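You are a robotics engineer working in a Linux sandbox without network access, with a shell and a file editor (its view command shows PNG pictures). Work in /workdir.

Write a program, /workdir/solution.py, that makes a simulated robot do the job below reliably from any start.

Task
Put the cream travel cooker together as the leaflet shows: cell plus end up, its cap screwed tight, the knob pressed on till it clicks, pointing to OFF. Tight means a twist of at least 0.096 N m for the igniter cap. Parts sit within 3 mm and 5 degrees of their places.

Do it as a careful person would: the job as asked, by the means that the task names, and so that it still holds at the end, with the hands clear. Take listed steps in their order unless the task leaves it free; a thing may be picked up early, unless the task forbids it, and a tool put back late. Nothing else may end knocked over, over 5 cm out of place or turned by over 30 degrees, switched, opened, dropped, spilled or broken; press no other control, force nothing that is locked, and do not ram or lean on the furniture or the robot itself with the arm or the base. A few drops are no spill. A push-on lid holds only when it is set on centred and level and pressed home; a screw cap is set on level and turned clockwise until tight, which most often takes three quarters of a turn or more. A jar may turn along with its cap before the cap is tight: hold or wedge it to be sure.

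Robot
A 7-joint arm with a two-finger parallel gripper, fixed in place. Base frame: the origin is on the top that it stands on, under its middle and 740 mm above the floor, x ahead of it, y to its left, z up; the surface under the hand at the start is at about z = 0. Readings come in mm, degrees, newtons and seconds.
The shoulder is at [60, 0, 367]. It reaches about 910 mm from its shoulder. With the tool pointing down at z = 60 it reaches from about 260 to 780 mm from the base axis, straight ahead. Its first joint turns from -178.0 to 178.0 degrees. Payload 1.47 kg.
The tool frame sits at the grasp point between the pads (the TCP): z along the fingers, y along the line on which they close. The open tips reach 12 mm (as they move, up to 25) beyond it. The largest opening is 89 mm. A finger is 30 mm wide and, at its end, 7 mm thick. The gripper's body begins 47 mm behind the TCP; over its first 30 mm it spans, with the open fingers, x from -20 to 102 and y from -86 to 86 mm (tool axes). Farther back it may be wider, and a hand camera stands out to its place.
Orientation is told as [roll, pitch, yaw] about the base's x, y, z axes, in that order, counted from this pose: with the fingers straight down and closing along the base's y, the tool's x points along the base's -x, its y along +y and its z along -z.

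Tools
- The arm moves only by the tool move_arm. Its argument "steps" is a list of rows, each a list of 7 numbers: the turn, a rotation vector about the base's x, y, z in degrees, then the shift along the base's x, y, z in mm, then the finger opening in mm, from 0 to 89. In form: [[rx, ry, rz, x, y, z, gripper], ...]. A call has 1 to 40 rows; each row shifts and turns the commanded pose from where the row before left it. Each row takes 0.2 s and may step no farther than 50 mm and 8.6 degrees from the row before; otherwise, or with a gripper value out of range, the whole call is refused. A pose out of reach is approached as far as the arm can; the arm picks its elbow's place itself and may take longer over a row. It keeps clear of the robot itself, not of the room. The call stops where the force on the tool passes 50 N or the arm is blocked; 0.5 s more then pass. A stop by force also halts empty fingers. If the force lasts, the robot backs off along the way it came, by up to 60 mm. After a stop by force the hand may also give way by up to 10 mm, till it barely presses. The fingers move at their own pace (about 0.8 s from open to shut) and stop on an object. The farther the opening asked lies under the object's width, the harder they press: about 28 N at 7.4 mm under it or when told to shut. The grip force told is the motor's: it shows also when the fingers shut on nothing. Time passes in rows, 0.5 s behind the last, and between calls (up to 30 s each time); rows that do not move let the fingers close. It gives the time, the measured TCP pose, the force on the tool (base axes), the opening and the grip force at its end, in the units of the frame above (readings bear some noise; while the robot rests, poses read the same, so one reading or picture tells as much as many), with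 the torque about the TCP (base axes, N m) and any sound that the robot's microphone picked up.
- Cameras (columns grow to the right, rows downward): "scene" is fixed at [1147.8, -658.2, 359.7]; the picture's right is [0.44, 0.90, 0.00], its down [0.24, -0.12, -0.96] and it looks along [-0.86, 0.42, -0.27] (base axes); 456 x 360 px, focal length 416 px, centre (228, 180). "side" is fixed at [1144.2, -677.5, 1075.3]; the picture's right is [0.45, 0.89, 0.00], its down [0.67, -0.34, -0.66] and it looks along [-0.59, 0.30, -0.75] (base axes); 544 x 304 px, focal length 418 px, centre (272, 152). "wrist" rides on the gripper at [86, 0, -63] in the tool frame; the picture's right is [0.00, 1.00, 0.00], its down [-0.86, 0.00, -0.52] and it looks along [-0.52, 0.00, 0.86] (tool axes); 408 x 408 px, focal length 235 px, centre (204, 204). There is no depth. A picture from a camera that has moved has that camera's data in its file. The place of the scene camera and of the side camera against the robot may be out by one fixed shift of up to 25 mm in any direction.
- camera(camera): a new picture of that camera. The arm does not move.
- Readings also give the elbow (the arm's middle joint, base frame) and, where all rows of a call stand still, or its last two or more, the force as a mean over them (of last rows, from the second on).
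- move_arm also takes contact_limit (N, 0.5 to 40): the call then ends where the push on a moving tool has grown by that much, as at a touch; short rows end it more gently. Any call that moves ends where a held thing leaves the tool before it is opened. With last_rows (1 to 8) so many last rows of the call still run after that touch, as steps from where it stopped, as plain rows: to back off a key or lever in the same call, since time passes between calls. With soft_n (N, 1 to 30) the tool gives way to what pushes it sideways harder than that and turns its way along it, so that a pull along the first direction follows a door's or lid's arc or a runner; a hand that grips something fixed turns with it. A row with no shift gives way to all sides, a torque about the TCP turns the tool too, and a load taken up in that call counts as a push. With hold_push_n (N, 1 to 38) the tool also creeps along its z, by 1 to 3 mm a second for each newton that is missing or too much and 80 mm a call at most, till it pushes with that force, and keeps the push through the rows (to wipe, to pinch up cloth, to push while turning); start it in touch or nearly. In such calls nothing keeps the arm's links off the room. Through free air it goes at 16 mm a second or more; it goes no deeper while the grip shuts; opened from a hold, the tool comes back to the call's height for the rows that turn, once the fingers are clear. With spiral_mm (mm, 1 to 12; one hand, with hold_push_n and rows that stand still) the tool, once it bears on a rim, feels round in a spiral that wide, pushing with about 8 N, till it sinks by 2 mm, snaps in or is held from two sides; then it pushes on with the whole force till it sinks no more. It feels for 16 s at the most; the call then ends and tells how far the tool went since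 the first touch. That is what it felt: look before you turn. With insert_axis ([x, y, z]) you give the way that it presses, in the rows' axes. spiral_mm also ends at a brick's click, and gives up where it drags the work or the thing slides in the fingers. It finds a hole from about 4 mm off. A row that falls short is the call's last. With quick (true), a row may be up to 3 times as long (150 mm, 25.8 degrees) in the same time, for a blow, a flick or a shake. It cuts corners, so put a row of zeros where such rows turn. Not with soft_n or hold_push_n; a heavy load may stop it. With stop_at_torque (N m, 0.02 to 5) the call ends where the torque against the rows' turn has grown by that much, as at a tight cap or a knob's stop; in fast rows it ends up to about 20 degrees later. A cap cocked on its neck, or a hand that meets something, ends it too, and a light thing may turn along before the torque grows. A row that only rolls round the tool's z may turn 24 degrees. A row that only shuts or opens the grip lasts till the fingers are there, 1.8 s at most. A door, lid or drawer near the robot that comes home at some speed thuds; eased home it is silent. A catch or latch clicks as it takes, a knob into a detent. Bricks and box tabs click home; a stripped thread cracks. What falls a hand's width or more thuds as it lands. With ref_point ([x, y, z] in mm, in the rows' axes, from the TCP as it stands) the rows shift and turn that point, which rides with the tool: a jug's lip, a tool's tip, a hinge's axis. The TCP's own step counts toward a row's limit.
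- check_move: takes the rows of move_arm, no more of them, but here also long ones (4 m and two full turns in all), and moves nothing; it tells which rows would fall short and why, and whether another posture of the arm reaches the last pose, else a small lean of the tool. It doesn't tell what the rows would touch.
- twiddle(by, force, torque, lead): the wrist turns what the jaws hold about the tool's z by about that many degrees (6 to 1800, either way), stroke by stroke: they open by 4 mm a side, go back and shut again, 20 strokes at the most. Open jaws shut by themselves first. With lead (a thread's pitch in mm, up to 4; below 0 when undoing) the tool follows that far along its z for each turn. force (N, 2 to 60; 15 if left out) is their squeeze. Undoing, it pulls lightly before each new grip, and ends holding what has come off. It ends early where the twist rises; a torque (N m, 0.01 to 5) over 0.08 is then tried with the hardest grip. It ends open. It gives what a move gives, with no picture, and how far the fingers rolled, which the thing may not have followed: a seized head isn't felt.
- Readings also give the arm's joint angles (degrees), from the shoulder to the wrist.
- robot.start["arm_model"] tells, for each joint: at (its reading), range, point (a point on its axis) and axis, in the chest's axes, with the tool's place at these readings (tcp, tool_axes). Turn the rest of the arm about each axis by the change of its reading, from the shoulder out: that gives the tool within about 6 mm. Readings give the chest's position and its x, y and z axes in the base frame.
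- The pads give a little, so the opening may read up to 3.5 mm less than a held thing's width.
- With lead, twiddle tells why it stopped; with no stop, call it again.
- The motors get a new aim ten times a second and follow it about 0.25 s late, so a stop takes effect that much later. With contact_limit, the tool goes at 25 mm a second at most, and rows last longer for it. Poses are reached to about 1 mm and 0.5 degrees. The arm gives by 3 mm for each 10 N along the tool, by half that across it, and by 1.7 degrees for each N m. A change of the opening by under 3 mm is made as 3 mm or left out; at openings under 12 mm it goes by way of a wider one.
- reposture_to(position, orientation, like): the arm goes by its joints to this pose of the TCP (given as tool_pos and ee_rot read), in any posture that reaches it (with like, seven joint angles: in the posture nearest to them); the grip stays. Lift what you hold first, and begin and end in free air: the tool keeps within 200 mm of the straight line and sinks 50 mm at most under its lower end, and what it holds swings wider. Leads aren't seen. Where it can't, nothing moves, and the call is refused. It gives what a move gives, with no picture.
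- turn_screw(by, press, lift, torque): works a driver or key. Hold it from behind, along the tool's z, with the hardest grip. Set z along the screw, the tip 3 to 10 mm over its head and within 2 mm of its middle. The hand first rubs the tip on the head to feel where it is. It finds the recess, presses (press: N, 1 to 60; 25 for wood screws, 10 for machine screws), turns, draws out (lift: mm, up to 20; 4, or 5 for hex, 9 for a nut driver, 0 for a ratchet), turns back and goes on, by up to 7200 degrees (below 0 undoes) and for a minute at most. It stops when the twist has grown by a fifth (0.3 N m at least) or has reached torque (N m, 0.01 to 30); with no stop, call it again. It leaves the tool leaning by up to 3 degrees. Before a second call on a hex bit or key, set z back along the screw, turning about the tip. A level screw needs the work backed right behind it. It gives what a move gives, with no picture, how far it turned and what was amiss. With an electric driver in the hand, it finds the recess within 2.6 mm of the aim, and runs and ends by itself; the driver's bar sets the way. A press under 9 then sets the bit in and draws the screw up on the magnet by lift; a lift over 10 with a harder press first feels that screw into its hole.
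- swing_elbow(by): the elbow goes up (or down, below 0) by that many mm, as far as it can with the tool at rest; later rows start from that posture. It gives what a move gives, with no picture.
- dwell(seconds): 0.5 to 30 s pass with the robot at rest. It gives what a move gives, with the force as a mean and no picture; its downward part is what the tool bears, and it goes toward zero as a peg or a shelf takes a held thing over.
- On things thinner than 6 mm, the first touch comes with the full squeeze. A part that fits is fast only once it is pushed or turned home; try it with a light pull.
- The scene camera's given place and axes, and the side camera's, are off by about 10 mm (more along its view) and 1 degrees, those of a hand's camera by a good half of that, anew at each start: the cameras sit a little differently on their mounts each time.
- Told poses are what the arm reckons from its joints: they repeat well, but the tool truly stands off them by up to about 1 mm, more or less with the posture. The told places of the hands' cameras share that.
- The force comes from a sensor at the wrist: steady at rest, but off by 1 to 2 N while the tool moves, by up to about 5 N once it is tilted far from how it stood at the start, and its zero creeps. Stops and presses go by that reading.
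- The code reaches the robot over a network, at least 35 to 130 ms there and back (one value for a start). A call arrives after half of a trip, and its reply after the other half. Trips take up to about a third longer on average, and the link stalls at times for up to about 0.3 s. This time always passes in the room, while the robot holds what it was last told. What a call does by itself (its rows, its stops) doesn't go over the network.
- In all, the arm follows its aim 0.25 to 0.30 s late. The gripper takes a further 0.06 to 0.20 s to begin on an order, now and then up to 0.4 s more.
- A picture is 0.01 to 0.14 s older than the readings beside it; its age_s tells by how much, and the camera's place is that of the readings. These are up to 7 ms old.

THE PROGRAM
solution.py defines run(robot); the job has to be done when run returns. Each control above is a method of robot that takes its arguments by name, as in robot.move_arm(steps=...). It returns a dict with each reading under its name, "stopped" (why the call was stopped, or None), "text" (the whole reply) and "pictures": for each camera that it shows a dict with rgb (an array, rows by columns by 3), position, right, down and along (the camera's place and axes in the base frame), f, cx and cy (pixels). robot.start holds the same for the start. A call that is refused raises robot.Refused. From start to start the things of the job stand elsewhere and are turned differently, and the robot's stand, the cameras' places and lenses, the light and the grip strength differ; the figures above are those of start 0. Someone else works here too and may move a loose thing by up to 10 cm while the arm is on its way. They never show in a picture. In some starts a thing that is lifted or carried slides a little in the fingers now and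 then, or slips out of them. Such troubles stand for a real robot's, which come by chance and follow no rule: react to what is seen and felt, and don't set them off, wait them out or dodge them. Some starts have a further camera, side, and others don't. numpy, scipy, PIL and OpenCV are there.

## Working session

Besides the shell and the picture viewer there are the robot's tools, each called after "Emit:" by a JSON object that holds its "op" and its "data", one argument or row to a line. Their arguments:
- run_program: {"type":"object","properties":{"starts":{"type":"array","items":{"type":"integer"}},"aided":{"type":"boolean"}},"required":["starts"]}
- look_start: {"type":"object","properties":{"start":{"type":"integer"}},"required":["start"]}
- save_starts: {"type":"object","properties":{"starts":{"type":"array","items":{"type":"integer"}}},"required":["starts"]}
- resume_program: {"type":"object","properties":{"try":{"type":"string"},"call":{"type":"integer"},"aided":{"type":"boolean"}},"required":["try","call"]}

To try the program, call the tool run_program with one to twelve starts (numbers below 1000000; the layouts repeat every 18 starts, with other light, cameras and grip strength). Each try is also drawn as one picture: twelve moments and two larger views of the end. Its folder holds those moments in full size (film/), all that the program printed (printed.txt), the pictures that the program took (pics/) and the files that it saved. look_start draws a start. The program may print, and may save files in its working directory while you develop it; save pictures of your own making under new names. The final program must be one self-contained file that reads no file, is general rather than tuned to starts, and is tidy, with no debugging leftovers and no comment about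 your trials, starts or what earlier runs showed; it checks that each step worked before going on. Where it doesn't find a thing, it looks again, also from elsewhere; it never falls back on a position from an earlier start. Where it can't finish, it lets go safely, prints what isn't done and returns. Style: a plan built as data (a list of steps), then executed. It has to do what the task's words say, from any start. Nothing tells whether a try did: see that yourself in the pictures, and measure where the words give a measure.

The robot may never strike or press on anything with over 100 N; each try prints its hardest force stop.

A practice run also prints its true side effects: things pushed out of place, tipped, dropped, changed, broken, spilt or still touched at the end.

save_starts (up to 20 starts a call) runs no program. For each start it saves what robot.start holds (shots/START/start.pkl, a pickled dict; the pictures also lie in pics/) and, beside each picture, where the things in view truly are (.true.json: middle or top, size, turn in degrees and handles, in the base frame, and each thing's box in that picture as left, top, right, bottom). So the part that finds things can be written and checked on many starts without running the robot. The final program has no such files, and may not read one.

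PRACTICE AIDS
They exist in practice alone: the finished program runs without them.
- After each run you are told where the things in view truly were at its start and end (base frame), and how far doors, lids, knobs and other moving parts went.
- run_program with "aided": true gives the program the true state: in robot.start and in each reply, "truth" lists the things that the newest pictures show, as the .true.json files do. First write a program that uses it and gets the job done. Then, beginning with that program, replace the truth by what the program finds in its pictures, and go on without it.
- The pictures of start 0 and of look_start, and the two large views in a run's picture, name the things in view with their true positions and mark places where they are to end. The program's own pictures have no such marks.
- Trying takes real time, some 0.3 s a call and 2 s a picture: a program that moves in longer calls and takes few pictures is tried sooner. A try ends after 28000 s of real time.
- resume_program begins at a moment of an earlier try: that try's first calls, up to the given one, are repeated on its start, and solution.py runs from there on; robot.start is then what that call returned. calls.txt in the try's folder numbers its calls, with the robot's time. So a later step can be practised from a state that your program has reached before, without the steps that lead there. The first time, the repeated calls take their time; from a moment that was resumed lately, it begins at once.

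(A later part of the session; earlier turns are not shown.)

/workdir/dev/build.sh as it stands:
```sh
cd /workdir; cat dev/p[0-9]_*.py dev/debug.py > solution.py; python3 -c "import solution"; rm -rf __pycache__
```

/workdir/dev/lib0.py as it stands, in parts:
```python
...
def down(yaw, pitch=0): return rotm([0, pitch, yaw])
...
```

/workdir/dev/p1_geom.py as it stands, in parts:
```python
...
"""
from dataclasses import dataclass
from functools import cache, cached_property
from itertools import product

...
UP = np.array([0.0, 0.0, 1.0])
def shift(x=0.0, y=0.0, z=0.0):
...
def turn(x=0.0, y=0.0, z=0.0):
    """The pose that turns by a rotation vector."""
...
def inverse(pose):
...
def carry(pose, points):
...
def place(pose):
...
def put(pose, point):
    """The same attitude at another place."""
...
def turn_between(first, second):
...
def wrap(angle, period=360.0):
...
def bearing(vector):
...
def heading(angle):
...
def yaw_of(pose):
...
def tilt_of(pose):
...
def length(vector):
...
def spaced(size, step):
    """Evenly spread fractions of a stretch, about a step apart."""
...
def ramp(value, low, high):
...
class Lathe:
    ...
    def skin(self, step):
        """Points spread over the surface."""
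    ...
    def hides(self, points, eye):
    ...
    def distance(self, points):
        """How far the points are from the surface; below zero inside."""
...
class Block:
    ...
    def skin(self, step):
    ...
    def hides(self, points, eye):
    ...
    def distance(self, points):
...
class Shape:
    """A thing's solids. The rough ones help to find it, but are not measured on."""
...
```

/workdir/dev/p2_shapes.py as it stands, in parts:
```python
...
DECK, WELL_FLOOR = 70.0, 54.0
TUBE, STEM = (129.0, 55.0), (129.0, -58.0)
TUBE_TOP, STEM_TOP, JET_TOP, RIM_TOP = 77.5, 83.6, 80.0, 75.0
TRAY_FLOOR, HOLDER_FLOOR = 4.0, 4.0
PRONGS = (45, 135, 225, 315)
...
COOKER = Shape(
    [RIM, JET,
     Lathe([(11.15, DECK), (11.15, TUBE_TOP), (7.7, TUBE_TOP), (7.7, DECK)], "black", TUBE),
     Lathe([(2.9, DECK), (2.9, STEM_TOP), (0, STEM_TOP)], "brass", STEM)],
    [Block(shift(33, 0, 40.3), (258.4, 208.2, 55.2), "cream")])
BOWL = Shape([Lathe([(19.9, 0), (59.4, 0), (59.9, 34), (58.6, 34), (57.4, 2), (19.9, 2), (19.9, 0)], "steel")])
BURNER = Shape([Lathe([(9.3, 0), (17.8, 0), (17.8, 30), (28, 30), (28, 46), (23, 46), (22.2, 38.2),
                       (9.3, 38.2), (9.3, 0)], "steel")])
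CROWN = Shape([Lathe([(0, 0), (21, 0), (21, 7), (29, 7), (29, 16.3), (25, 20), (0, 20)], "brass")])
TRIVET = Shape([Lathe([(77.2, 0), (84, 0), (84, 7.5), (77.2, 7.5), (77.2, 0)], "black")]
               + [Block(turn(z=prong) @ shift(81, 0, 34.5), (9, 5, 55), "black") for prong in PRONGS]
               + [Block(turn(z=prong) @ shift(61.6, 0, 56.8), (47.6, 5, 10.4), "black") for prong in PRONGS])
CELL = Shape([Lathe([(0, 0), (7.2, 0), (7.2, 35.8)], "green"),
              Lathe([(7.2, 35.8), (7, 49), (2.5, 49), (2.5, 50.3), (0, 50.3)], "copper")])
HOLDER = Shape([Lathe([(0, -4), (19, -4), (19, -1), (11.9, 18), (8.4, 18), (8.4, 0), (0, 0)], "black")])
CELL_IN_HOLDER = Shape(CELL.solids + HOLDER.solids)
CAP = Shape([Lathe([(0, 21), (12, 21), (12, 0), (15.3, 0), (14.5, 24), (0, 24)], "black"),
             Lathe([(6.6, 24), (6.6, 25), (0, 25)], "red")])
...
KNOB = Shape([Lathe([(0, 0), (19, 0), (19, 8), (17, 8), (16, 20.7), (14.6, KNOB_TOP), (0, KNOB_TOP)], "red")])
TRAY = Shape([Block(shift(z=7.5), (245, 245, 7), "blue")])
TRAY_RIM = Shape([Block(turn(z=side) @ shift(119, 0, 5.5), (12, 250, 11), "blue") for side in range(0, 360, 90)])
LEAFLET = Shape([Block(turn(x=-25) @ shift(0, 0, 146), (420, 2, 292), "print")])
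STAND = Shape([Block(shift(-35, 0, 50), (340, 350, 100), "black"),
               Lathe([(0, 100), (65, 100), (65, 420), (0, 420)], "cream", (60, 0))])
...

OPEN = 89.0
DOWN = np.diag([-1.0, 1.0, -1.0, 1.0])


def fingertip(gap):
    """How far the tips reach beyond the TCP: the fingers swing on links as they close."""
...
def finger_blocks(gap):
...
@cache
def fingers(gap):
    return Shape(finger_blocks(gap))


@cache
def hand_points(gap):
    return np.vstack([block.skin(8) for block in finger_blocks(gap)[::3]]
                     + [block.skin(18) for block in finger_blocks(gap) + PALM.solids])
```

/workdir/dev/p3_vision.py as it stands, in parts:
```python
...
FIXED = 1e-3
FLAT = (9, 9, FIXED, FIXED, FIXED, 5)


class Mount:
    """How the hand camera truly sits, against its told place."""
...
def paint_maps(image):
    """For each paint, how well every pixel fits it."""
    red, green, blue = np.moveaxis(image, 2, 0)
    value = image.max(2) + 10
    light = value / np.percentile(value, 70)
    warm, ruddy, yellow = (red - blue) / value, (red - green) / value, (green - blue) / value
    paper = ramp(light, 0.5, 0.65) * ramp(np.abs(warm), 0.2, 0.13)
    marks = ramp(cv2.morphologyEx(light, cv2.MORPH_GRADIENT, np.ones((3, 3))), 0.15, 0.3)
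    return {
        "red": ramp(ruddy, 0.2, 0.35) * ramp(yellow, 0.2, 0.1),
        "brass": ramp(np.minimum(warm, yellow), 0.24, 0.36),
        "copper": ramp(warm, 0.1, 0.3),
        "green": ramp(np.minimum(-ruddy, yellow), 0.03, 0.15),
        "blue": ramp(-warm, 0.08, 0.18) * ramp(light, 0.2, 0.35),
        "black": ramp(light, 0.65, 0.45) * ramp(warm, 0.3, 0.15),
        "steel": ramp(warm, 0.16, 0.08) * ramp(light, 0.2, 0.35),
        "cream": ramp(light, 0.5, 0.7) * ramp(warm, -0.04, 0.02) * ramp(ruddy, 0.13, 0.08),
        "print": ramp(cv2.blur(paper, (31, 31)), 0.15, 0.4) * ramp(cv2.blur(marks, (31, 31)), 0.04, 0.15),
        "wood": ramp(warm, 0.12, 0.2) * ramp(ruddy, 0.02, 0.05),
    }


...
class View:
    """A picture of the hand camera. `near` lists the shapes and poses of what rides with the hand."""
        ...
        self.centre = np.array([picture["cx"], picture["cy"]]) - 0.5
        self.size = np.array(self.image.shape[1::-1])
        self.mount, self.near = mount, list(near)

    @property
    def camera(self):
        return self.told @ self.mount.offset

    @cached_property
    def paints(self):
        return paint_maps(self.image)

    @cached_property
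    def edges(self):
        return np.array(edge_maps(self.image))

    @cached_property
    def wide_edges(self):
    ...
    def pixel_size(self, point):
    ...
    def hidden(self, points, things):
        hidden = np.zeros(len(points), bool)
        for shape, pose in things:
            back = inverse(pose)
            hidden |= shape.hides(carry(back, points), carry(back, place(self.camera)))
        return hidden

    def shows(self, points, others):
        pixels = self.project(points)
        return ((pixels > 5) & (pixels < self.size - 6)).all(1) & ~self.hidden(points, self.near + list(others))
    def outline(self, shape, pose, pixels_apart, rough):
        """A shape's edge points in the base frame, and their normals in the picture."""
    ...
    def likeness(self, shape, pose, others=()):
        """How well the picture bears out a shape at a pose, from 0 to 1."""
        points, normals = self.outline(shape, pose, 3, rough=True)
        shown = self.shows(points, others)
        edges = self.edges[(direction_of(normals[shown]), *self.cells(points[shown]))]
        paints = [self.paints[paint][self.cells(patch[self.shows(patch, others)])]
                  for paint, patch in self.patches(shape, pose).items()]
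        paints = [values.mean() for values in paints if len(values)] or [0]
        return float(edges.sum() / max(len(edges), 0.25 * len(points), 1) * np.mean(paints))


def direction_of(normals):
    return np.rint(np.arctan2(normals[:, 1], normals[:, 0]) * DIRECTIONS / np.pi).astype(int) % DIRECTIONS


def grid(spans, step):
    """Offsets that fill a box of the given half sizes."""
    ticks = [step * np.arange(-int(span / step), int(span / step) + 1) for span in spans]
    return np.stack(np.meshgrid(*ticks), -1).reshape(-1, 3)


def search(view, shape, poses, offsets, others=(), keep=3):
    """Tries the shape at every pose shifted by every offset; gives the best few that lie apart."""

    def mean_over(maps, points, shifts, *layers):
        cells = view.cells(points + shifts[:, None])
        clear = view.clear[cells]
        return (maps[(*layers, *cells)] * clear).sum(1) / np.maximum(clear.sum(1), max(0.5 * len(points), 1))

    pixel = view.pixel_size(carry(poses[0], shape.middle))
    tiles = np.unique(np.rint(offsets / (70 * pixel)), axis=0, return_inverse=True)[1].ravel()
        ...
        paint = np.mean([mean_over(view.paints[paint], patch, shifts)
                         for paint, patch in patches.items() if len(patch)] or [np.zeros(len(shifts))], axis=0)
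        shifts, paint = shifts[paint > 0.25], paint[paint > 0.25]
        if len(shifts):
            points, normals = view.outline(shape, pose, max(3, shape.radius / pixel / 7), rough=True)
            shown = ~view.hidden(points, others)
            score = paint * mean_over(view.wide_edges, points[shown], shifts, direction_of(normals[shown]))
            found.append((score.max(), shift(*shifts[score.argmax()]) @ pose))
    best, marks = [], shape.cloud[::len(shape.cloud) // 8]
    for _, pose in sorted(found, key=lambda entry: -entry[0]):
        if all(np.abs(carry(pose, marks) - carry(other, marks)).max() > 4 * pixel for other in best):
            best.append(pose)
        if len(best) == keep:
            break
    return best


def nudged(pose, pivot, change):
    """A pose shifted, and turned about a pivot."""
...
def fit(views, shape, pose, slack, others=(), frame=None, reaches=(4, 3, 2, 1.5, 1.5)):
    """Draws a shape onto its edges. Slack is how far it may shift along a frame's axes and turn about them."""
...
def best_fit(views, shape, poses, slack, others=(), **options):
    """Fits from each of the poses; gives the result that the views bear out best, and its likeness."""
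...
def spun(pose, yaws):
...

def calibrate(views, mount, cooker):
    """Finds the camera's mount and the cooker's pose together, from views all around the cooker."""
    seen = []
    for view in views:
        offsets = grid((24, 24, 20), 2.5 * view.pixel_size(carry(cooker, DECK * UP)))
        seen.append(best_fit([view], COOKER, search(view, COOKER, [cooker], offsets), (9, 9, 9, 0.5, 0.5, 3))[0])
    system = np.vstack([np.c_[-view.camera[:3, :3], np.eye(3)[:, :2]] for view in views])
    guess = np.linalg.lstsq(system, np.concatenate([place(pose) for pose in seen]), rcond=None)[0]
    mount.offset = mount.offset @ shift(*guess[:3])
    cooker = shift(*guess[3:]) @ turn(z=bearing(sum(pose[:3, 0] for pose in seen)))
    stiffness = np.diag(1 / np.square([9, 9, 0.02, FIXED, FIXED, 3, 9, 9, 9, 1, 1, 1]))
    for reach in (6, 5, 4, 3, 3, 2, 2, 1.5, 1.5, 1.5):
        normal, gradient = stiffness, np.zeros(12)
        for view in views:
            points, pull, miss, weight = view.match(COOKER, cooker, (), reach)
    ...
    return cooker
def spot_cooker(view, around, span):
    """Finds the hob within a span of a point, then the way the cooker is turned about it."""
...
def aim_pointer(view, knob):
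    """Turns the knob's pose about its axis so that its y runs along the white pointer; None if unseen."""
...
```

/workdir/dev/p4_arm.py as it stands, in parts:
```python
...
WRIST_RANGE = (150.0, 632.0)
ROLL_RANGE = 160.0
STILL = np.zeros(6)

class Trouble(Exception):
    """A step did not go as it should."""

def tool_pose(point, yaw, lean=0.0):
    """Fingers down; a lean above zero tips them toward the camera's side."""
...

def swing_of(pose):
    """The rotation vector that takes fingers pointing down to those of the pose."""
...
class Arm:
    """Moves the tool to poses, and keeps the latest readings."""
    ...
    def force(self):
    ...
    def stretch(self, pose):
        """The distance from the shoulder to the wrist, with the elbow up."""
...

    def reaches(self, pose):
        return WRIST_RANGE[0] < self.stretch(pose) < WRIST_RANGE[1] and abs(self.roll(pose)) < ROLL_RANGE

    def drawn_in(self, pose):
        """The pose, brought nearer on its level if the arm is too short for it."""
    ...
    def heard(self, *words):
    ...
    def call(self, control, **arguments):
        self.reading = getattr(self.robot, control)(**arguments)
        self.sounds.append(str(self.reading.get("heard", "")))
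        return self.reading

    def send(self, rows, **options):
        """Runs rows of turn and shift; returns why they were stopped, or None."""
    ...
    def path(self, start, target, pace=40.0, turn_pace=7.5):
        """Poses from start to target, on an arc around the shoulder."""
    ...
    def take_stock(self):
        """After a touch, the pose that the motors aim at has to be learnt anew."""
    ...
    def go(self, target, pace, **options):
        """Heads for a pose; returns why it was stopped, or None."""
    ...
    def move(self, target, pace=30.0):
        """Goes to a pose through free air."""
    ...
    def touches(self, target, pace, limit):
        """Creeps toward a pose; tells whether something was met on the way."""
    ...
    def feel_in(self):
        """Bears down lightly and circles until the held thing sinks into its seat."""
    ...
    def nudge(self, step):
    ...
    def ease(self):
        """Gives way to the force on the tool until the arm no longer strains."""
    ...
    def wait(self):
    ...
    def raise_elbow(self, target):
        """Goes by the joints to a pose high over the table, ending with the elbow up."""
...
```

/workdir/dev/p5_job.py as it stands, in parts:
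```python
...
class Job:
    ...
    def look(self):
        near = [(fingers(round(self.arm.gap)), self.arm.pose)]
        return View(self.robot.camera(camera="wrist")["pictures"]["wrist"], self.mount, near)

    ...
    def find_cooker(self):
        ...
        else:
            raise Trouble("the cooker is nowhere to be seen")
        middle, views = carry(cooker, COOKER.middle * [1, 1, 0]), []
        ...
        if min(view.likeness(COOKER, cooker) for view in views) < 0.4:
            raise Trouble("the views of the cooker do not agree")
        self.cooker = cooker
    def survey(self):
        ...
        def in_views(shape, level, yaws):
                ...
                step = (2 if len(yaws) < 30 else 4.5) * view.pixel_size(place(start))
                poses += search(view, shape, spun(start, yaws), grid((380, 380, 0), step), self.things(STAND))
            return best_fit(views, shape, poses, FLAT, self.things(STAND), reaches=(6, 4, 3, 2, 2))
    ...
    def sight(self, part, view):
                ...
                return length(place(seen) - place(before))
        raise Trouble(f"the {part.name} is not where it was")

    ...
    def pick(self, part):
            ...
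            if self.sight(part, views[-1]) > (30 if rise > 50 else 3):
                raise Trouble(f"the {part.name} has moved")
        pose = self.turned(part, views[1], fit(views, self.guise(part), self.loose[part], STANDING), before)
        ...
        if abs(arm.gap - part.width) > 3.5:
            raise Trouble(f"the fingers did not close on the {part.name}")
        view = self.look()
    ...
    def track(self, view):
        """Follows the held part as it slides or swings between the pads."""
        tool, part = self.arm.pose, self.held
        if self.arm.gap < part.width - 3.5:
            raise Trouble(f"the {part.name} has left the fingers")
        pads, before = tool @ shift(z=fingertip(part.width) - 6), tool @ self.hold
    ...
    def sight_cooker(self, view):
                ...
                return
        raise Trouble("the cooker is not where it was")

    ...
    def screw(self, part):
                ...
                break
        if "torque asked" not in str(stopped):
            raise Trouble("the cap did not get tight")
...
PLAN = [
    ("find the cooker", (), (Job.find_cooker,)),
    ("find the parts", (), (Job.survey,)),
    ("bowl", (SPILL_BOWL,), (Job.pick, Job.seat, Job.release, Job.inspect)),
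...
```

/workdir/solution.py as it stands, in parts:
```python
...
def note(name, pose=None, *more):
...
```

```bash
cd /workdir && cp -r dev /tmp/dev_bak2 && python3 - <<'E'
p='dev/p1_geom.py'; s=open(p).read()
s=s.replace('''    @cached_property
    def samples(self):''','''    def grounded(self, pose):
        """The same attitude, with the middle over the origin and the lowest point at height zero."""
        return shift(*-carry(pose, self.middle)[:2], -carry(pose, self.fine_cloud)[:, 2].min()) @ pose

    @cached_property
    def fine_cloud(self):
        return np.vstack([solid.skin(self.radius / 25) for solid in self.solids])

    @cached_property
    def samples(self):''')
open(p,'w').write(s)

p='dev/p2_shapes.py'; s=open(p).read()
a=s.index("PALM = ")
s=s[:a]+'''@cache
def fingers(gap):
    return Shape(finger_blocks(gap))


@cache
def finger_points(gap):
    blocks = finger_blocks(gap)
    return np.vstack([finger_corners(gap)] + [block.skin(8) for block in blocks[::3]]
                     + [block.skin(18) for block in blocks])


def finger_corners(gap):
    return np.array(list(product((-FINGER_HALF, FINGER_HALF), (-gap / 2 - 7, gap / 2 + 7), [fingertip(gap)])))


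def box_points(*spans):
    """A lattice that fills a box, corners included."""
    return list(product(*(np.linspace(low, high, int((high - low) / 25) + 2) for low, high in spans)))


PALM_POINTS = np.vstack([
    box_points((-20, 20), (-86, 86), (-107, -47)),      # the gripper's body
    box_points((-40, 40), (-55, 55), (-190, -77)),      # its motor
    box_points((35, 103), (-20, 20), (-107, -47)),      # the camera
    box_points((-78, -38), (-20, 20), (-140, -90)),     # the cable's plug
    box_points((-70, 70), (-70, 70), (-300, -190))])    # the arm's wrist


'''
s=s.replace("OPEN = 89.0\n","OPEN = 89.0\nFINGER_HALF = 15.0\n")
open(p,'w').write(s)

p='dev/p3_vision.py'; s=open(p).read()
s=s.replace('''        "wood": ramp(warm, 0.12, 0.2) * ramp(ruddy, 0.02, 0.05),\n''','')
s=s.replace("FLAT = (9, 9, FIXED, FIXED, FIXED, 5)\n","FLAT = (9, 9, FIXED, FIXED, FIXED, 5)\nFREE = (9, 9, 9, 15, 15, 15)\n")
s=s.replace("if len(values)] or [0]","if len(values) > 5] or [0]")
s=s.replace('''* np.mean(paints))

''','''* np.mean(paints))

    def scores(self, shape, pose, shifts, others):
        """A quick and lenient likeness of the shape at the pose, for each of many small shifts."""

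        def mean_over(maps, points, among, *layers):
            cells = self.cells(points + among[:, None])
            clear = self.clear[cells]
            return (maps[(*layers, *cells)] * clear).sum(1) / np.maximum(clear.sum(1), max(0.5 * len(points), 1))

        patches = {paint: patch[~self.hidden(patch, others)] for paint, patch in self.patches(shape, pose).items()}
        score = np.mean([mean_over(self.paints[paint], patch, shifts)
                         for paint, patch in patches.items() if len(patch) > 5] or [np.zeros(len(shifts))], axis=0)
        likely = score > 0.25
        if likely.any():
            apart = max(3, shape.radius / self.pixel_size(carry(pose, shape.middle)) / 7)
            points, normals = self.outline(shape, pose, apart, rough=True)
            shown = ~self.hidden(points, others)
            score[likely] *= mean_over(self.wide_edges, points[shown], shifts[likely], direction_of(normals[shown]))
        return score * likely

''')
a=s.index("def search("); b=s.index("    best, marks = ")
s=s[:a]+'''def search(views, shape, poses, offsets, others=(), keep=3):
    """Tries the shape at every pose shifted by every offset; gives the best few that lie apart."""
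    pixel = views[0].pixel_size(carry(poses[0], shape.middle))
    tiles = np.unique(np.rint(offsets / (70 * pixel)), axis=0, return_inverse=True)[1].ravel()
    found = []
    for pose, tile in product(poses, range(tiles.max() + 1)):
        shifts = offsets[tiles == tile]
        pose, shifts = shift(*shifts.mean(0)) @ pose, shifts - shifts.mean(0)
        score = np.mean([view.scores(shape, pose, shifts, others) for view in views], axis=0)
        if score.any():
            found.append((score.max(), shift(*shifts[score.argmax()]) @ pose))
'''+s[b:]
s=s.replace("search(view, ","search([view], ")
s=s.replace('''        for shape, pose in things:
            back = inverse(pose)
            hidden |= shape.hides(carry(back, points), carry(back, place(self.camera)))
''','''        for shape, pose in things:
            local, eye = (carry(inverse(pose), spots) for spots in (points, place(self.camera)))
            aside = np.linalg.norm(np.cross(local - eye, shape.middle - eye), axis=1)
            close = aside < (shape.radius + 4) * np.linalg.norm(local - eye, axis=1)
            if close.any():
                hidden[close] |= shape.hides(local[close], eye)
''')
s=s.replace('''def calibrate(''','''def attitudes(most_tilt, spins):
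    """Ways in which a thing may lie, about 15 degrees apart."""
    return [turn(z=360 * way) @ turn(y=tilt) @ turn(z=spin) for tilt in range(0, most_tilt + 1, 15)
            for way in spaced(360 * np.sin(np.radians(tilt)), 15) for spin in spins]


def spot_fallen(views, shape, ways, around, others):
    """Poses at which a thing may be that lies any of the ways round, near a point and at any height."""
    first, poses = views[0], []
    for level in (2, DECK / 2, DECK):
        starts = [shift(around[0], around[1], level) @ shape.grounded(way) for way in ways]
        offsets = grid((130, 130, 0), 2.5 * first.pixel_size(place(starts[0])))
        for pose in search([first], shape, starts, offsets, others, keep=6):
            ray = carry(pose, shape.middle) - place(first.camera)
            poses += search(views[1:], shape, [pose], np.outer(np.arange(-40, 25, 1.5), ray / ray[2]), others, keep=1)
    best = best_fit(views, shape, poses, FREE, others)[0]
    starts = [shift(*carry(best, shape.middle)) @ way @ shift(*-shape.middle) for way in ways]
    return [best] + search(views, shape, starts, grid((6, 6, 6), 2), others, keep=8)


def calibrate(''')
open(p,'w').write(s)

p='dev/p4_arm.py'; s=open(p).read()
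s=s.replace('''        self.reading = getattr(self.robot, control)(**arguments)
''','''        try:
            self.reading = getattr(self.robot, control)(**arguments)
        except self.robot.Refused as refusal:
            raise Trouble(str(refusal)) from refusal
''')
a=s.index("    def reaches("); b=s.index("    def drawn_in")
s=s[:a]+'''    def strain(self, pose, *beside):
        """How awkward a pose is for the arm, with others of the same attitude; infinite if out of reach."""
        roll, stretches = self.roll(pose), [self.stretch(each) for each in (pose, *beside)]
        spare = min(min(stretches) - WRIST_RANGE[0], WRIST_RANGE[1] - max(stretches))
        if spare < 0 or abs(roll) > ROLL_RANGE or slant_of(pose) > MOST_SLANT:
            return np.inf
        return (roll / 90) ** 2 + 4 * ramp(spare, 40, 0)

'''+s[b:]
s=s.replace("ROLL_RANGE = 160.0\n","ROLL_RANGE, MOST_SLANT = 160.0, 63.0\n")
s=s.replace('''def swing_of(''','''def slant_of(pose):
    """The angle by which the fingers are off pointing down."""
    return 180 - tilt_of(pose)


def swing_of(''')
open(p,'w').write(s.rstrip()+"\n\n\n")
E
rm dev/p5_job.py
cat > dev/p5_parts.py <<'E'
# ---------------------------------------------------------------- the parts

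@dataclass(frozen=True, eq=False)
class Part:
    name: str
    shape: Shape
    seat: tuple             # where its foot is to end, in the cooker's frame
    entry: float            # the height of its foot when it first meets the cooker
    grips: tuple            # in its own frame: the point between the fingertips, and the tool's yaw
    width: float            # between the pads
    waist: float = 0.0      # the height at which it is held to be stood up; zero if it is held off its axis
    period: float = 0.0     # the turn after which it looks the same; zero if it is round
    settles: float = 0.0    # how far it slides on into its seat, where the fingers cannot follow
    sinks: float = 0.0      # how far it goes down while it is fastened

    def twist(self, pose):
        """How far it is turned from the right way, at a pose in the cooker's frame."""
        return wrap(yaw_of(pose), self.period) if self.period else 0.0

    def is_home(self, pose):
        return self.is_on(pose, 0) and abs(self.twist(pose)) < 3

    def is_on(self, pose, proud):
        """Whether it sits centred and level on its seat, standing out by no more than that."""
        off = place(pose) - self.seat
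        return length(off[:2]) < 2.7 and -4 < off[2] < proud + 2.2 and tilt_of(pose) < 4


def around_axis(height):
    return tuple((height * UP, yaw) for yaw in range(0, 360, 10))


def along_rim(radius, height, places):
    return tuple((radius * heading(at) + height * UP, at + side) for at in places for side in (-90, 90))


SPILL_BOWL = Part("bowl", BOWL, (0, 0, WELL_FLOOR), JET_TOP, along_rim(59, 14, range(0, 360, 15)), 4, settles=7)
GAS_BURNER = Part("burner", BURNER, (0, 0, WELL_FLOOR), JET_TOP, around_axis(24), 56, waist=38)
FLAME_CROWN = Part("crown", CROWN, (0, 0, 93), 100, around_axis(3), 58, waist=11.5)
PAN_TRIVET = Part("trivet", TRIVET, (0, 0, DECK), RIM_TOP, along_rim(61.6, 45.5, PRONGS), 48, period=90)
IGNITER_CELL = Part("cell", CELL, (*TUBE, 40), TUBE_TOP, around_axis(31), 14, waist=29, settles=6.5)
IGNITER_CAP = Part("cap", CAP, (*TUBE, DECK), 90.5, around_axis(8), 31, waist=12, sinks=4)
GAS_KNOB = Part("knob", KNOB, (*STEM, 72), STEM_TOP, around_axis(9.5), 32, waist=15, period=360, sinks=1)

LEANS = (0, -8, 8, -15, 15, -22, 22, -30, 30)
TOPPLED = 40.0


def grip_at(part, point, yaw, lean):
    """The tool's pose when the lowest corners of the fingertips flank a point."""
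    corner = FINGER_HALF * abs(np.sin(np.radians(lean))) * UP
    return tool_pose(point + corner, yaw, lean) @ shift(z=-fingertip(part.width))


def squared(part, pose):
    """Levels a pose that is all but upright; spins that of a round part so that its y lies level."""
    tilt = tilt_of(pose)
    if tilt < 3:
        attitude = turn(z=yaw_of(pose))
    else:
        attitude = pose if part is PAN_TRIVET else turn(z=bearing(pose[:3, 2])) @ turn(y=tilt)
    return put(attitude, carry(pose, part.shape.middle)) @ shift(*-part.shape.middle)


def settle_spin(part, view, seen, before):
    """Gives a fitted pose its spin, which the outline of a round thing leaves open."""
    if part is PAN_TRIVET:
        return seen
    seen = seen @ turn(z=yaw_of(inverse(seen) @ before))
    aimed = aim_pointer(view, seen) if part is GAS_KNOB and tilt_of(seen) < TOPPLED else None
    return seen if aimed is None else aimed


class Bench:
    """What is known to stand where."""

    def __init__(self):
        self.cooker = None
        self.scenery = {STAND: np.eye(4)}   # shape: its pose
        self.loose = {}                     # part: its pose
        self.seated = {}                    # part: its pose in the cooker's frame
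        self.lost = {}                      # part: the point at which to look for it first
        self.clearing = None                # the place that the bowl leaves free on its tray

    def things(self, but=None):
        """The shapes and poses of all that is known, but for one shape."""
        found = list(self.scenery.items()) + [(COOKER, self.cooker)] * (self.cooker is not None)
        found += [(part.shape, pose) for part, pose in self.loose.items()]
        found += [(part.shape, self.cooker @ pose) for part, pose in self.seated.items()]
        return [(shape, pose) for shape, pose in found if but is None or shape.solids[0] not in but.solids]

    def clearances(self, points, but=None):
        """How near the points come to each thing that is close by."""
        found = [40.0]
        for shape, pose in self.things(but):
            local = carry(inverse(pose), points)
            local = local[np.linalg.norm(local - shape.middle, axis=1) < shape.radius + 25]
            if len(local):
                found.append(shape.distance(local).min())
        return np.array(found)

    def crowding(self, tool, gap, but=None, spare=0.0):
        """How cramped the hand is at a pose; infinite if it cannot be there. The tips may have room to spare."""
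        tips, palm = carry(tool, finger_points(round(gap))) + spare * UP, carry(tool, PALM_POINTS)
        if tips[:, 2].min() < 0 or palm[:, 2].min() < 9:
            return np.inf
        around_palm = self.clearances(palm, but)
        if around_palm.min() < 3:
            return np.inf
        return 20 * np.sum(ramp(np.r_[self.clearances(tips, but), around_palm - 6], 12, -4) ** 2)

    def guise(self, part):
        """The shape that a loose part shows: the cell's includes its holder as long as it stands in it."""
        holder = self.scenery.get(HOLDER)
        if part is IGNITER_CELL and holder is not None and length(place(holder) - place(self.loose[part])) < 1:
            return CELL_IN_HOLDER
        return part.shape

    def lose(self, part, point):
        self.loose.pop(part, None)
        self.seated.pop(part, None)
        self.lost[part] = point * [1, 1, 0]

    def record(self, part, pose):
        """Notes where a part was seen, as seated or as loose."""
        for table in (self.loose, self.seated, self.lost):
            table.pop(part, None)
        local = inverse(self.cooker) @ pose
        if part.is_on(local, part.sinks) if part.sinks else part.is_home(local):
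            self.seated[part] = local
        else:
            self.loose[part] = pose

    def ways_to_seat(self, part):
        """Cost, grasp and goals for each way to bring a part that stands to its seat."""
        goals = spun(self.cooker @ shift(*part.seat), np.arange(0, 360, part.period or 15))
        return [(abs(lean) / 3, self.loose[part] @ grip_at(part, point, yaw, lean), goals)
                for (point, yaw), lean in product(part.grips, LEANS)]

    def ways_to_right(self, part):
        """The same for a quarter turn that brings a part from its side to its foot, or from its head to its side."""
        pose, ways = self.loose[part], []
        lying = part.shape.grounded(pose)
        spots = [self.clearing, place(pose) - place(lying)]
        due = 0 if tilt_of(pose) < 125 else 90
        for yaw, lean, short, side in product(range(0, 360, 30), range(-180, 180, 4), (0, 6, 12, 20), (-1, 1)):
            grip = tool_pose(part.waist * UP, yaw, lean) @ shift(z=8 - fingertip(part.width))
            rest = turn(y=side * (due + short)) @ turn(z=-yaw)
            if abs((pose @ grip)[2, 1]) > 0.06 or max(slant_of(pose @ grip), slant_of(rest @ grip)) > MOST_SLANT:
                continue
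            rest = part.shape.grounded(rest)
            for stance in (lying, rest):
                dip = max(2 - carry(stance @ grip, finger_corners(part.width))[:, 2].min(), 0)
                grip = inverse(stance) @ shift(z=dip) @ stance @ grip
            ways += [(short / 2 + 6 * rank, pose @ grip, [shift(*spot) @ turn(z=way) @ rest for way in range(0, 360, 20)])
                     for rank, spot in enumerate(spots)]
        return ways


E
cat > dev/p6_job.py <<'E'
# ---------------------------------------------------------------- getting about and finding things

SEEN = 0.3
STEADY = (0.4, 0.4, FIXED, FIXED, FIXED, 0.15)
STANDING = (9, 9, 0.3, FIXED, FIXED, 5)
SEATED = (1, 1, 3, 3, 3, 3)
IN_HAND = (1, 0.3, 3, 0.5, 5, 1)
CAMERA = (86, 0, -63)
CALIBRATION_POSES = ((70, 290, 0), (0, 150, -45), (0, 150, -135), (0, 150, 45), (0, 150, 135), (-70, 290, 90))


class Scout:
    """Takes the hand camera about, and keeps the bench up to date with what it shows."""

    def __init__(self, robot):
        self.robot, self.arm, self.mount, self.bench = robot, Arm(robot), Mount(), Bench()
        self.held = None    # the part between the fingers
        self.hold = None    # its pose in the tool's frame

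    def look(self):
        near = [(fingers(round(self.arm.gap)), self.arm.pose)]
        return View(self.robot.camera(camera="wrist")["pictures"]["wrist"], self.mount, near)

    def travel(self, target):
        """Goes to a pose, as high as it takes to pass over everything on the way."""
        arm, start = self.arm, self.arm.aim
        body = np.vstack([PALM_POINTS, finger_points(round(max(arm.gap, arm.opening)))])
        if self.held:
            body = np.vstack([body, carry(self.hold, self.held.shape.cloud[::3])])
        for height in np.arange(min(start[2, 3], target[2, 3]), 700, 15):
            ends = [arm.drawn_in(shift(z=max(height - pose[2, 3], 0)) @ pose) for pose in (start, target)]
            way = arm.path(*ends, 25, 15)
            if height > 400 or all(self.bench.clearances(carry(pose, body)).min() > 20 for pose in way):
                break
        if height > start[2, 3] + 1:
            arm.move(ends[0], 20)
        if height > target[2, 3] + 1:
            arm.move(ends[1])
        arm.move(target)

    def overhead(self, azimuth):
        """The pose from which the camera looks straight down from high up."""
        pose = tool_pose((0, 0, 0), azimuth + 180, 31)
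        eye = self.arm.shoulder * [1, 1, 0] + 480 * heading(azimuth) + 600 * UP
        return put(pose, eye - carry(pose, CAMERA))

    def view_of(self, point, roll=0):
        """Looks at a point from a forearm's length above it, or as nearly so as the arm can."""
        azimuth = self.arm.azimuth(point)
        upright = tool_pose(40 * heading(azimuth + roll) + 235 * UP, azimuth + 180 + roll)
        options = [(abs(swing) / 5, shift(*point) @ turn(*swing * heading(azimuth + 90)) @ upright)
                   for swing in range(-50, 51, 10)]
        self.travel(min(options, key=lambda option: option[0] + self.arm.strain(option[1])
                        + self.bench.crowding(option[1], OPEN))[1])
        return self.look()

    def find_cooker(self):
        """Finds the cooker from high up, then calibrates the camera's mount on it."""
        arm = self.arm
        ahead = arm.azimuth(self.robot.start["tool_pos"])
        self.mount.offset = np.eye(4)
        arm.move(shift(z=420 - arm.pose[2, 3]) @ arm.pose)
        arm.raise_elbow(self.overhead(ahead))
        for aside in (0, -45, -90, 45, 90):
            arm.move(self.overhead(ahead + aside))
            view = self.look()
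            cooker, likeness = spot_cooker(view, place(view.camera), 450)
            note("cooker", cooker, likeness)
            if likeness > SEEN:
                break
        else:
            raise Trouble("the cooker is nowhere to be seen")
        middle, views = carry(cooker, COOKER.middle * [1, 1, 0]), []
        azimuth = arm.azimuth(middle)
        for out, height, roll in CALIBRATION_POSES:
            arm.move(tool_pose(middle + out * heading(azimuth) + height * UP, azimuth + 180 + roll))
            views.append(self.look())
        cooker = calibrate(views, self.mount, cooker)
        note("cooker", cooker, *[view.likeness(COOKER, cooker) for view in views])
        note("mount", self.mount.offset)
        if min(view.likeness(COOKER, cooker) for view in views) < 0.4:
            raise Trouble("the views of the cooker do not agree")
        self.bench.cooker = cooker

    def survey(self):
        """Finds the leaflet and the large parts from high up, then the small ones beside the bowl."""
        bench, views = self.bench, []
        for aside in (40, 0, -40):
            self.travel(self.overhead(self.arm.azimuth(place(bench.cooker)) + aside))
            views.append(self.look())

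        def in_views(shape, level, yaws, pixels_apart):
            poses, others = [], bench.things(STAND)
            for view in views:
                start = shift(*place(view.camera)[:2], level)
                offsets = grid((380, 380, 0), pixels_apart * view.pixel_size(place(start)))
                poses += search([view], shape, spun(start, yaws), offsets, others)
            return best_fit(views, shape, poses, FLAT, others, reaches=(6, 4, 3, 2, 2))

        bench.loose, bench.scenery = {}, {STAND: np.eye(4)}
        leaflet, likeness = in_views(LEAFLET, 0, range(0, 360, 6), 4.5)
        note("leaflet", leaflet, likeness)
        if likeness > 0.22:
            bench.scenery[LEAFLET] = leaflet
        for part, yaws in ((PAN_TRIVET, range(0, 90, 5)), (SPILL_BOWL, [0])):
            self.accept(part, *in_views(part.shape, TRAY_FLOOR, yaws, 2), least=0.2)
        self.locate(SPILL_BOWL)
        self.survey_tray(place(bench.loose.get(SPILL_BOWL, bench.cooker)))

    def survey_tray(self, bowl):
        bench, view = self.bench, self.view_of(bowl)
        bench.clearing = bowl
        for part in (GAS_BURNER, FLAME_CROWN, IGNITER_CELL, GAS_KNOB, IGNITER_CAP):
            shape, level = (CELL_IN_HOLDER, HOLDER_FLOOR) if part is IGNITER_CELL else (part.shape, 0)
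            self.accept(part, *spot(view, shape, [shift(*bowl[:2], TRAY_FLOOR + level)], 220, bench.things()))
            if shape is CELL_IN_HOLDER and part in bench.loose:
                bench.scenery[HOLDER] = bench.loose[part]
        tray, likeness = spot(view, TRAY, spun(shift(*bowl[:2]), range(0, 90, 3)), 100, bench.things())
        note("tray", tray, likeness)
        if likeness > 0.2:
            bench.scenery[TRAY_RIM] = tray

    def accept(self, part, pose, likeness, least=SEEN):
        note(part.name, pose, likeness)
        if likeness > least:
            self.bench.record(part, pose)
        else:
            self.bench.lose(part, place(pose if likeness else self.bench.cooker))

    def locate(self, part):
        """Looks for a lost part, from three sides, at more and more places around where it was."""
        bench = self.bench
        if part not in bench.lost:
            return
        ways = attitudes(60, range(0, 90, 15)) if part is PAN_TRIVET else attitudes(180, [0])
        places = [point for point in bench.lost[part] + np.array(sorted(grid((660, 660, 0), 220), key=length))
                  if 150 < length((point - self.arm.shoulder)[:2]) < 900 and length(point - place(bench.cooker)) < 520]
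        self.arm.opening = OPEN
        for point in places:
            views, others = [self.view_of(point, roll) for roll in (0, -80, 80)], bench.things()
            poses = spot_fallen(views, part.shape, ways, point, others) + [bench.cooker @ shift(*part.seat)]
            pose, likeness = best_fit(views, part.shape, poses, FREE, others)
            note(part.name, pose, likeness, *[view.likeness(part.shape, pose, others) for view in views])
            if likeness > SEEN:
                pose = squared(part, pose)
                bench.record(part, settle_spin(part, views[0], pose, pose))
                return
        raise Trouble(f"the {part.name} is nowhere to be seen")

    def sight(self, part, view, leeway):
        """Finds a loose part anew, and makes sure that it has not moved by more than the leeway."""
        bench = self.bench
        before, shape = bench.loose[part], bench.guise(part)
        for span, swing, least in ((8, 0, SEEN), (130, 45, 0.42)):
            yaws = range(-swing, swing + 1, 5) if part is PAN_TRIVET else [0]
            seen, likeness = spot(view, shape, spun(before, yaws), span, bench.things(shape))
            note(part.name, seen, likeness)
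            if likeness > least:
                break
        else:
            bench.lose(part, place(before))
            raise Trouble(f"the {part.name} is not where it was")
        bench.loose[part] = settle_spin(part, view, seen, before)
        if shape is CELL_IN_HOLDER:
            bench.scenery[HOLDER] = seen
        if length(place(seen) - place(before)) > leeway:
            raise Trouble(f"the {part.name} has moved")

    def sight_cooker(self, view):
        """Refines the cooker's pose; if it has been moved, finds it anew and has the step begin again."""
        bench = self.bench
        load = [(self.held.shape, self.arm.pose @ self.hold)] if self.held else []
        seen, likeness = best_fit([view], COOKER, [bench.cooker], STEADY, load + bench.things(COOKER))
        note("cooker", seen, likeness)
        if likeness > 0.4:
            bench.cooker = seen
            return
        for roll in (0, -80, 80):
            view = self.view_of(carry(bench.cooker, COOKER.middle), roll)
            view.near += [(self.held.shape, self.arm.pose @ self.hold)] if self.held else []
            seen, likeness = spot(view, COOKER, spun(bench.cooker, range(-48, 49, 3)), 140)
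            note("cooker", seen, likeness)
            if likeness > SEEN:
                bench.cooker = seen
                break
        raise Trouble("the cooker is not where it was")

    def sight_seated(self, part, view):
        """Measures how a part sits on the cooker."""
        due = self.bench.cooker @ shift(*part.seat) @ turn(z=yaw_of(self.bench.seated[part]))
        starts = [shift(z=rise) @ due for rise in (0, 2, 4, 7)]
        seen, likeness = best_fit([view], part.shape, starts, SEATED, self.bench.things(part.shape))
        seen = settle_spin(part, view, seen, due)
        note("seated", shift(*-np.array(part.seat)) @ inverse(self.bench.cooker) @ seen)
        self.accept(part, seen, likeness)

    def track(self, view):
        """Follows the held part as it slides or swings between the pads."""
        tool, part = self.arm.pose, self.held
        if self.dropped():
            raise Trouble(f"the {part.name} has left the fingers")
        pads, before = tool @ shift(z=fingertip(part.width) - 6), tool @ self.hold
        swung = [pads @ turn(y=swing) @ inverse(pads) @ before for swing in range(-24, 25, 3)]
        offsets = grid((5, 0, 10), 1.25) @ tool[:3, :3].T - 6 * UP
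        others, least = self.bench.things(), 0.2
        for starts in ([before], search([view], part.shape, [before], offsets, others),
                       search([view], part.shape, swung, offsets, others)):
            seen, likeness = best_fit([view], part.shape, starts, IN_HAND, others, frame=pads)
            if likeness > least + 0.05:
                self.hold, least = inverse(tool) @ settle_spin(part, view, seen, before), likeness
        note("hold", self.hold, least)
        note(part.name, tool @ self.hold)

    def dropped(self):
        return self.held is not None and self.arm.gap < self.held.width - 3.5


# ---------------------------------------------------------------- handling

class Job(Scout):
    """The actions of the plan. Each one checks its outcome, and does nothing if it is not needed."""

    def __init__(self, robot):
        super().__init__(robot)
        self.origin = None  # the pose from which the held part was taken
        self.goal = None    # the pose at which it is to be set down, in the cooker's frame
        self.balked = []    # grasps that the hand could not get to

    def easiest(self, part, ways):
        """Of the ways to take and set down a part, the one that is least awkward for arm and hand."""
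        arm, bench, shape = self.arm, self.bench, self.bench.guise(part)

        def strain(tool):
            return arm.strain(tool, tool @ shift(z=-95), shift(z=70) @ tool)

        best = (np.inf, None, None)
        for cost, grasp, goals in sorted(((cost + strain(grasp), grasp, goals) for cost, grasp, goals in ways),
                                         key=itemgetter(0)):
            if cost >= best[0]:
                break
            cost += sum(8 * ramp(length(turn_between(grasp, other)), 40, 0) for other in self.balked)
            cost += bench.crowding(grasp, part.width + 18, shape) + bench.crowding(grasp @ shift(z=-50), OPEN, shape)
            grip = inverse(bench.loose[part]) @ grasp
            ends = [(cost + strain(goal @ grip), goal) for goal in goals if cost < best[0]]
            for total, goal in sorted(ends, key=itemgetter(0)):
                if total < best[0]:
                    total += bench.crowding(goal @ grip, part.width + 10, shape, spare=14 + part.settles)
                if total < best[0]:
                    best = total, grasp, goal
        if best[1] is None:
            raise Trouble(f"the hand cannot get at the {part.name}")
        note("grasp", best[1], best[0], arm.roll(best[1]), slant_of(best[1]), slant_of(best[2] @ inverse(bench.loose[part]) @ best[1]), tilt_of(best[2]))
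        return best[1:]

    def take(self, part, ways):
        """Closes in on a loose part, looking again at each stage, then grips and lifts it."""
        arm, bench, views = self.arm, self.bench, []
        shape, arm.opening = bench.guise(part), OPEN
        for back, leeway in ((95, 30), (50, 3)):
            before = bench.loose[part]
            grasp, goal = self.easiest(part, ways(part))
            self.travel(grasp @ shift(z=-back))
            views.append(self.look())
            self.sight(part, views[-1], leeway)
        pose = settle_spin(part, views[1], fit(views, shape, bench.loose[part], STANDING), before)
        arm.grip(part.width + 18)
        self.reach_in(pose @ inverse(before) @ grasp)
        self.sight(part, self.look(), 2.5)
        arm.grip(0)
        if not -3.5 < arm.gap - part.width < 7.5:
            bench.lose(part, place(pose))
            raise Trouble(f"the fingers did not close on the {part.name}")
        view = self.look()
        pose = settle_spin(part, view, fit([view], shape, bench.loose.pop(part), FLAT), pose)
        self.held, self.hold = part, inverse(arm.pose) @ pose
        self.origin, self.goal = pose, inverse(bench.cooker) @ goal
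        note("hold", self.hold)
        note(part.name, pose)
        if arm.touches(shift(z=35) @ arm.aim, 5, 9):
            if not self.dropped():
                self.held, bench.loose[part] = None, pose
            raise Trouble(f"the {part.name} did not come up with the hand")
        self.balked.clear()
        arm.sounds.clear()
        self.track(self.look())

    def reach_in(self, grasp):
        if self.arm.touches(grasp, 5, 5) and length(place(self.arm.pose) - place(grasp)) > 3:
            self.balked.append(grasp)
            raise Trouble("the fingers met something on their way in")

    def over_goal(self, rise):
        return shift(z=rise) @ self.bench.cooker @ self.goal @ inverse(self.hold)

    def let_go(self, part):
        """Opens the fingers a little and draws them back."""
        arm, self.held = self.arm, None
        arm.grip(max(arm.gap, part.width) + 12)
        arm.move(arm.pose @ shift(z=-55), 10)
        arm.grip(OPEN)

    def set_down(self, part):
        """Lowers the held part until it bears on what is under its goal, and leaves it there."""
        arm = self.arm
        self.travel(self.over_goal(30))
        self.track(self.look())
        arm.move(self.over_goal(20), 10)
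        arm.touches(self.over_goal(-6), 1.5, 3)
        self.bench.lose(part, carry(arm.pose @ self.hold, part.shape.middle))
        self.let_go(part)

    def stand_up(self, part):
        """Sets a part that has toppled back on its foot, a quarter turn at a time."""
        for _ in range(4):
            if part not in self.bench.loose or not part.waist or tilt_of(self.bench.loose[part]) < TOPPLED:
                return
            self.take(part, self.bench.ways_to_right)
            self.set_down(part)
            self.locate(part)
        raise Trouble(f"the {part.name} does not stay upright")

    def pick(self, part):
        if part in self.bench.loose:
            self.take(part, self.bench.ways_to_seat)

    def seat(self, part):
        """Lines the held part up with its seat by sight, lowers it by touch and lets it go."""
        if self.held is not part:
            return
        arm, lead = self.arm, part.entry - part.seat[2]

        def proud():
            return (arm.pose @ self.hold)[2, 3] - part.seat[2] - part.settles - part.sinks

        self.travel(self.over_goal(lead + 35))
        for rise in (8, 4):
            view = self.look()
            self.track(view)
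            self.sight_cooker(view)
            if arm.touches(self.over_goal(lead + rise), 5, 6):
                raise Trouble(f"the {part.name} met something over its seat")
        arm.touches(self.over_goal(-4), 1.5, 3)
        note("proud", arm.pose @ self.hold, proud())
        if proud() > 1.5 and part.waist and not self.dropped():
            arm.feel_in()
            note("proud", arm.pose @ self.hold, proud())
        self.sight_cooker(self.look())
        if proud() > 4.5 or self.dropped():
            raise Trouble(f"the {part.name} did not go into its seat")
        self.bench.seated[part] = shift(z=part.sinks) @ self.goal
        self.let_go(part)

    def straddle(self, part):
        """Sets the open fingers around a part that sits on the cooker, and makes sure of how it sits."""
        arm, bench = self.arm, self.bench

        def grasp():
            point = carry(bench.cooker, part.seat) + (part.sinks + 9.5) * UP
            options = (grip_at(part, point, arm.azimuth(point) + 210, lean) for lean in LEANS)
            return min(options, key=lambda tool: slant_of(tool) + arm.strain(tool))

        arm.opening = part.width + 14
        self.travel(grasp() @ shift(z=-50))
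        self.sight_cooker(self.look())
        self.reach_in(grasp())
        view = self.look()
        self.sight_cooker(view)
        self.sight_seated(part, view)
        if part not in bench.seated:
            raise Trouble(f"the {part.name} does not sit level on its seat")

    def screw(self, part):
        """Turns the cap clockwise until it resists with twice the twist that counts as tight."""
        self.straddle(part)
        stopped = None
        for _ in range(2):
            stopped = stopped or self.arm.call("twiddle", by=900, force=20, torque=0.2, lead=2)["stopped"]
        self.arm.take_stock()
        self.let_go(part)
        if "torque asked" not in str(stopped):
            raise Trouble(f"the {part.name} did not get tight")

    def press(self, part):
        """Turns the knob to point at OFF and pushes it down, a little harder each time, until it clicks."""
        arm, bench = self.arm, self.bench
        self.straddle(part)
        arm.grip(0)
        twist = part.twist(bench.seated[part])
        if abs(twist) > 1:
            arm.move(nudged(arm.aim, carry(bench.cooker, part.seat), np.r_[0, 0, 0, 0, 0, -twist]))
        for _ in range(40):
            if not arm.heard("snap", "click") and arm.force[2] < 44:
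                arm.nudge(np.r_[np.clip(arm.force[:2] / 6, -1.5, 1.5), -1.5])
        arm.ease()
        self.let_go(part)
        if not arm.heard("snap", "click"):
            bench.loose[part] = bench.cooker @ bench.seated.pop(part)
            raise Trouble(f"the {part.name} did not click")

    def inspect(self, part):
        """Makes sure that a part is home; in doubt, looks from other sides too."""
        bench, view = self.bench, self.look()

        def home():
            return part in bench.seated and part.is_home(bench.seated[part])

        self.sight_cooker(view)
        self.sight_seated(part, view)
        if not home():
            bench.lose(part, carry(bench.cooker, part.seat))
            self.locate(part)
        if not home():
            raise Trouble(f"the {part.name} does not sit as it should")

    def stand_clear(self):
        self.sight_cooker(self.view_of(carry(self.bench.cooker, COOKER.middle)))

    def recover(self):
        """Frees the hand after a trouble, so that the step can begin anew."""
        arm = self.arm
        arm.wait()
        arm.ease()
        if self.dropped():
            self.bench.lose(self.held, carry(arm.pose @ self.hold, self.held.shape.middle))
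            self.held = None
        if not self.held and arm.opening == 0:
            arm.grip(arm.gap + 14)
        arm.touches(arm.drawn_in(shift(z=40) @ arm.pose), 5, 12)

    def give_up(self):
        """Puts back what is held and leaves the hand open above the table."""
        if self.held:
            self.goal = inverse(self.bench.cooker) @ self.origin
            with suppress(Trouble):
                self.set_down(self.held)
        if self.held:
            self.arm.touches(shift(z=-self.arm.pose[2, 3]) @ self.arm.pose, 5, 4)
            self.let_go(self.held)
        self.recover()


# ---------------------------------------------------------------- the plan

@dataclass(frozen=True)
class Step:
    title: str
    actions: tuple
    arguments: tuple = ()


BRING = (Job.locate, Job.stand_up, Job.pick, Job.seat)
ATTEMPTS = 7
PLAN = [
    Step("find the cooker", (Job.find_cooker,)),
    Step("find the parts", (Job.survey,)),
    Step("set the spill bowl into the well", (*BRING, Job.inspect), (SPILL_BOWL,)),
    Step("set the burner on the jet", (*BRING, Job.inspect), (GAS_BURNER,)),
    Step("set the flame crown on top", (*BRING, Job.inspect), (FLAME_CROWN,)),
    Step("set the trivet on the deck", (*BRING, Job.inspect), (PAN_TRIVET,)),
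    Step("put the cell in, plus end up", (*BRING, Job.inspect), (IGNITER_CELL,)),
    Step("screw the cap on tight", (*BRING, Job.screw, Job.inspect), (IGNITER_CAP,)),
    Step("press the knob on, pointing to OFF", (*BRING, Job.press, Job.inspect), (GAS_KNOB,)),
    Step("take the hand away", (Job.stand_clear,)),
]


def carry_out(job, step):
    """Tries a step until it works; returns None, or the last trouble."""
    problem = None
    for _ in range(ATTEMPTS):
        try:
            for action in step.actions:
                note("== " + step.title, None, action.__name__)
                action(job, *step.arguments)
            return None
        except Trouble as trouble:
            note("TROUBLE", None, str(trouble))
            print(f"{step.title}: {trouble}")
            problem = trouble
        with suppress(Trouble):
            job.recover()
    return problem


def run(robot):
    job = Job(robot)
    for index, step in enumerate(PLAN):
        if carry_out(job, step):
            with suppress(Trouble):
                job.give_up()
            print("Not done:", "; ".join(left.title for left in PLAN[index:]))
            return
    print("The cooker is put together.")
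E
sed -i 's/^from dataclasses import dataclass/from contextlib import suppress\nfrom dataclasses import dataclass/; s/^from itertools import product/from itertools import product\nfrom operator import itemgetter/' dev/p1_geom.py; sh dev/build.sh; wc -l solution.py
```

```text
1529 solution.py
```

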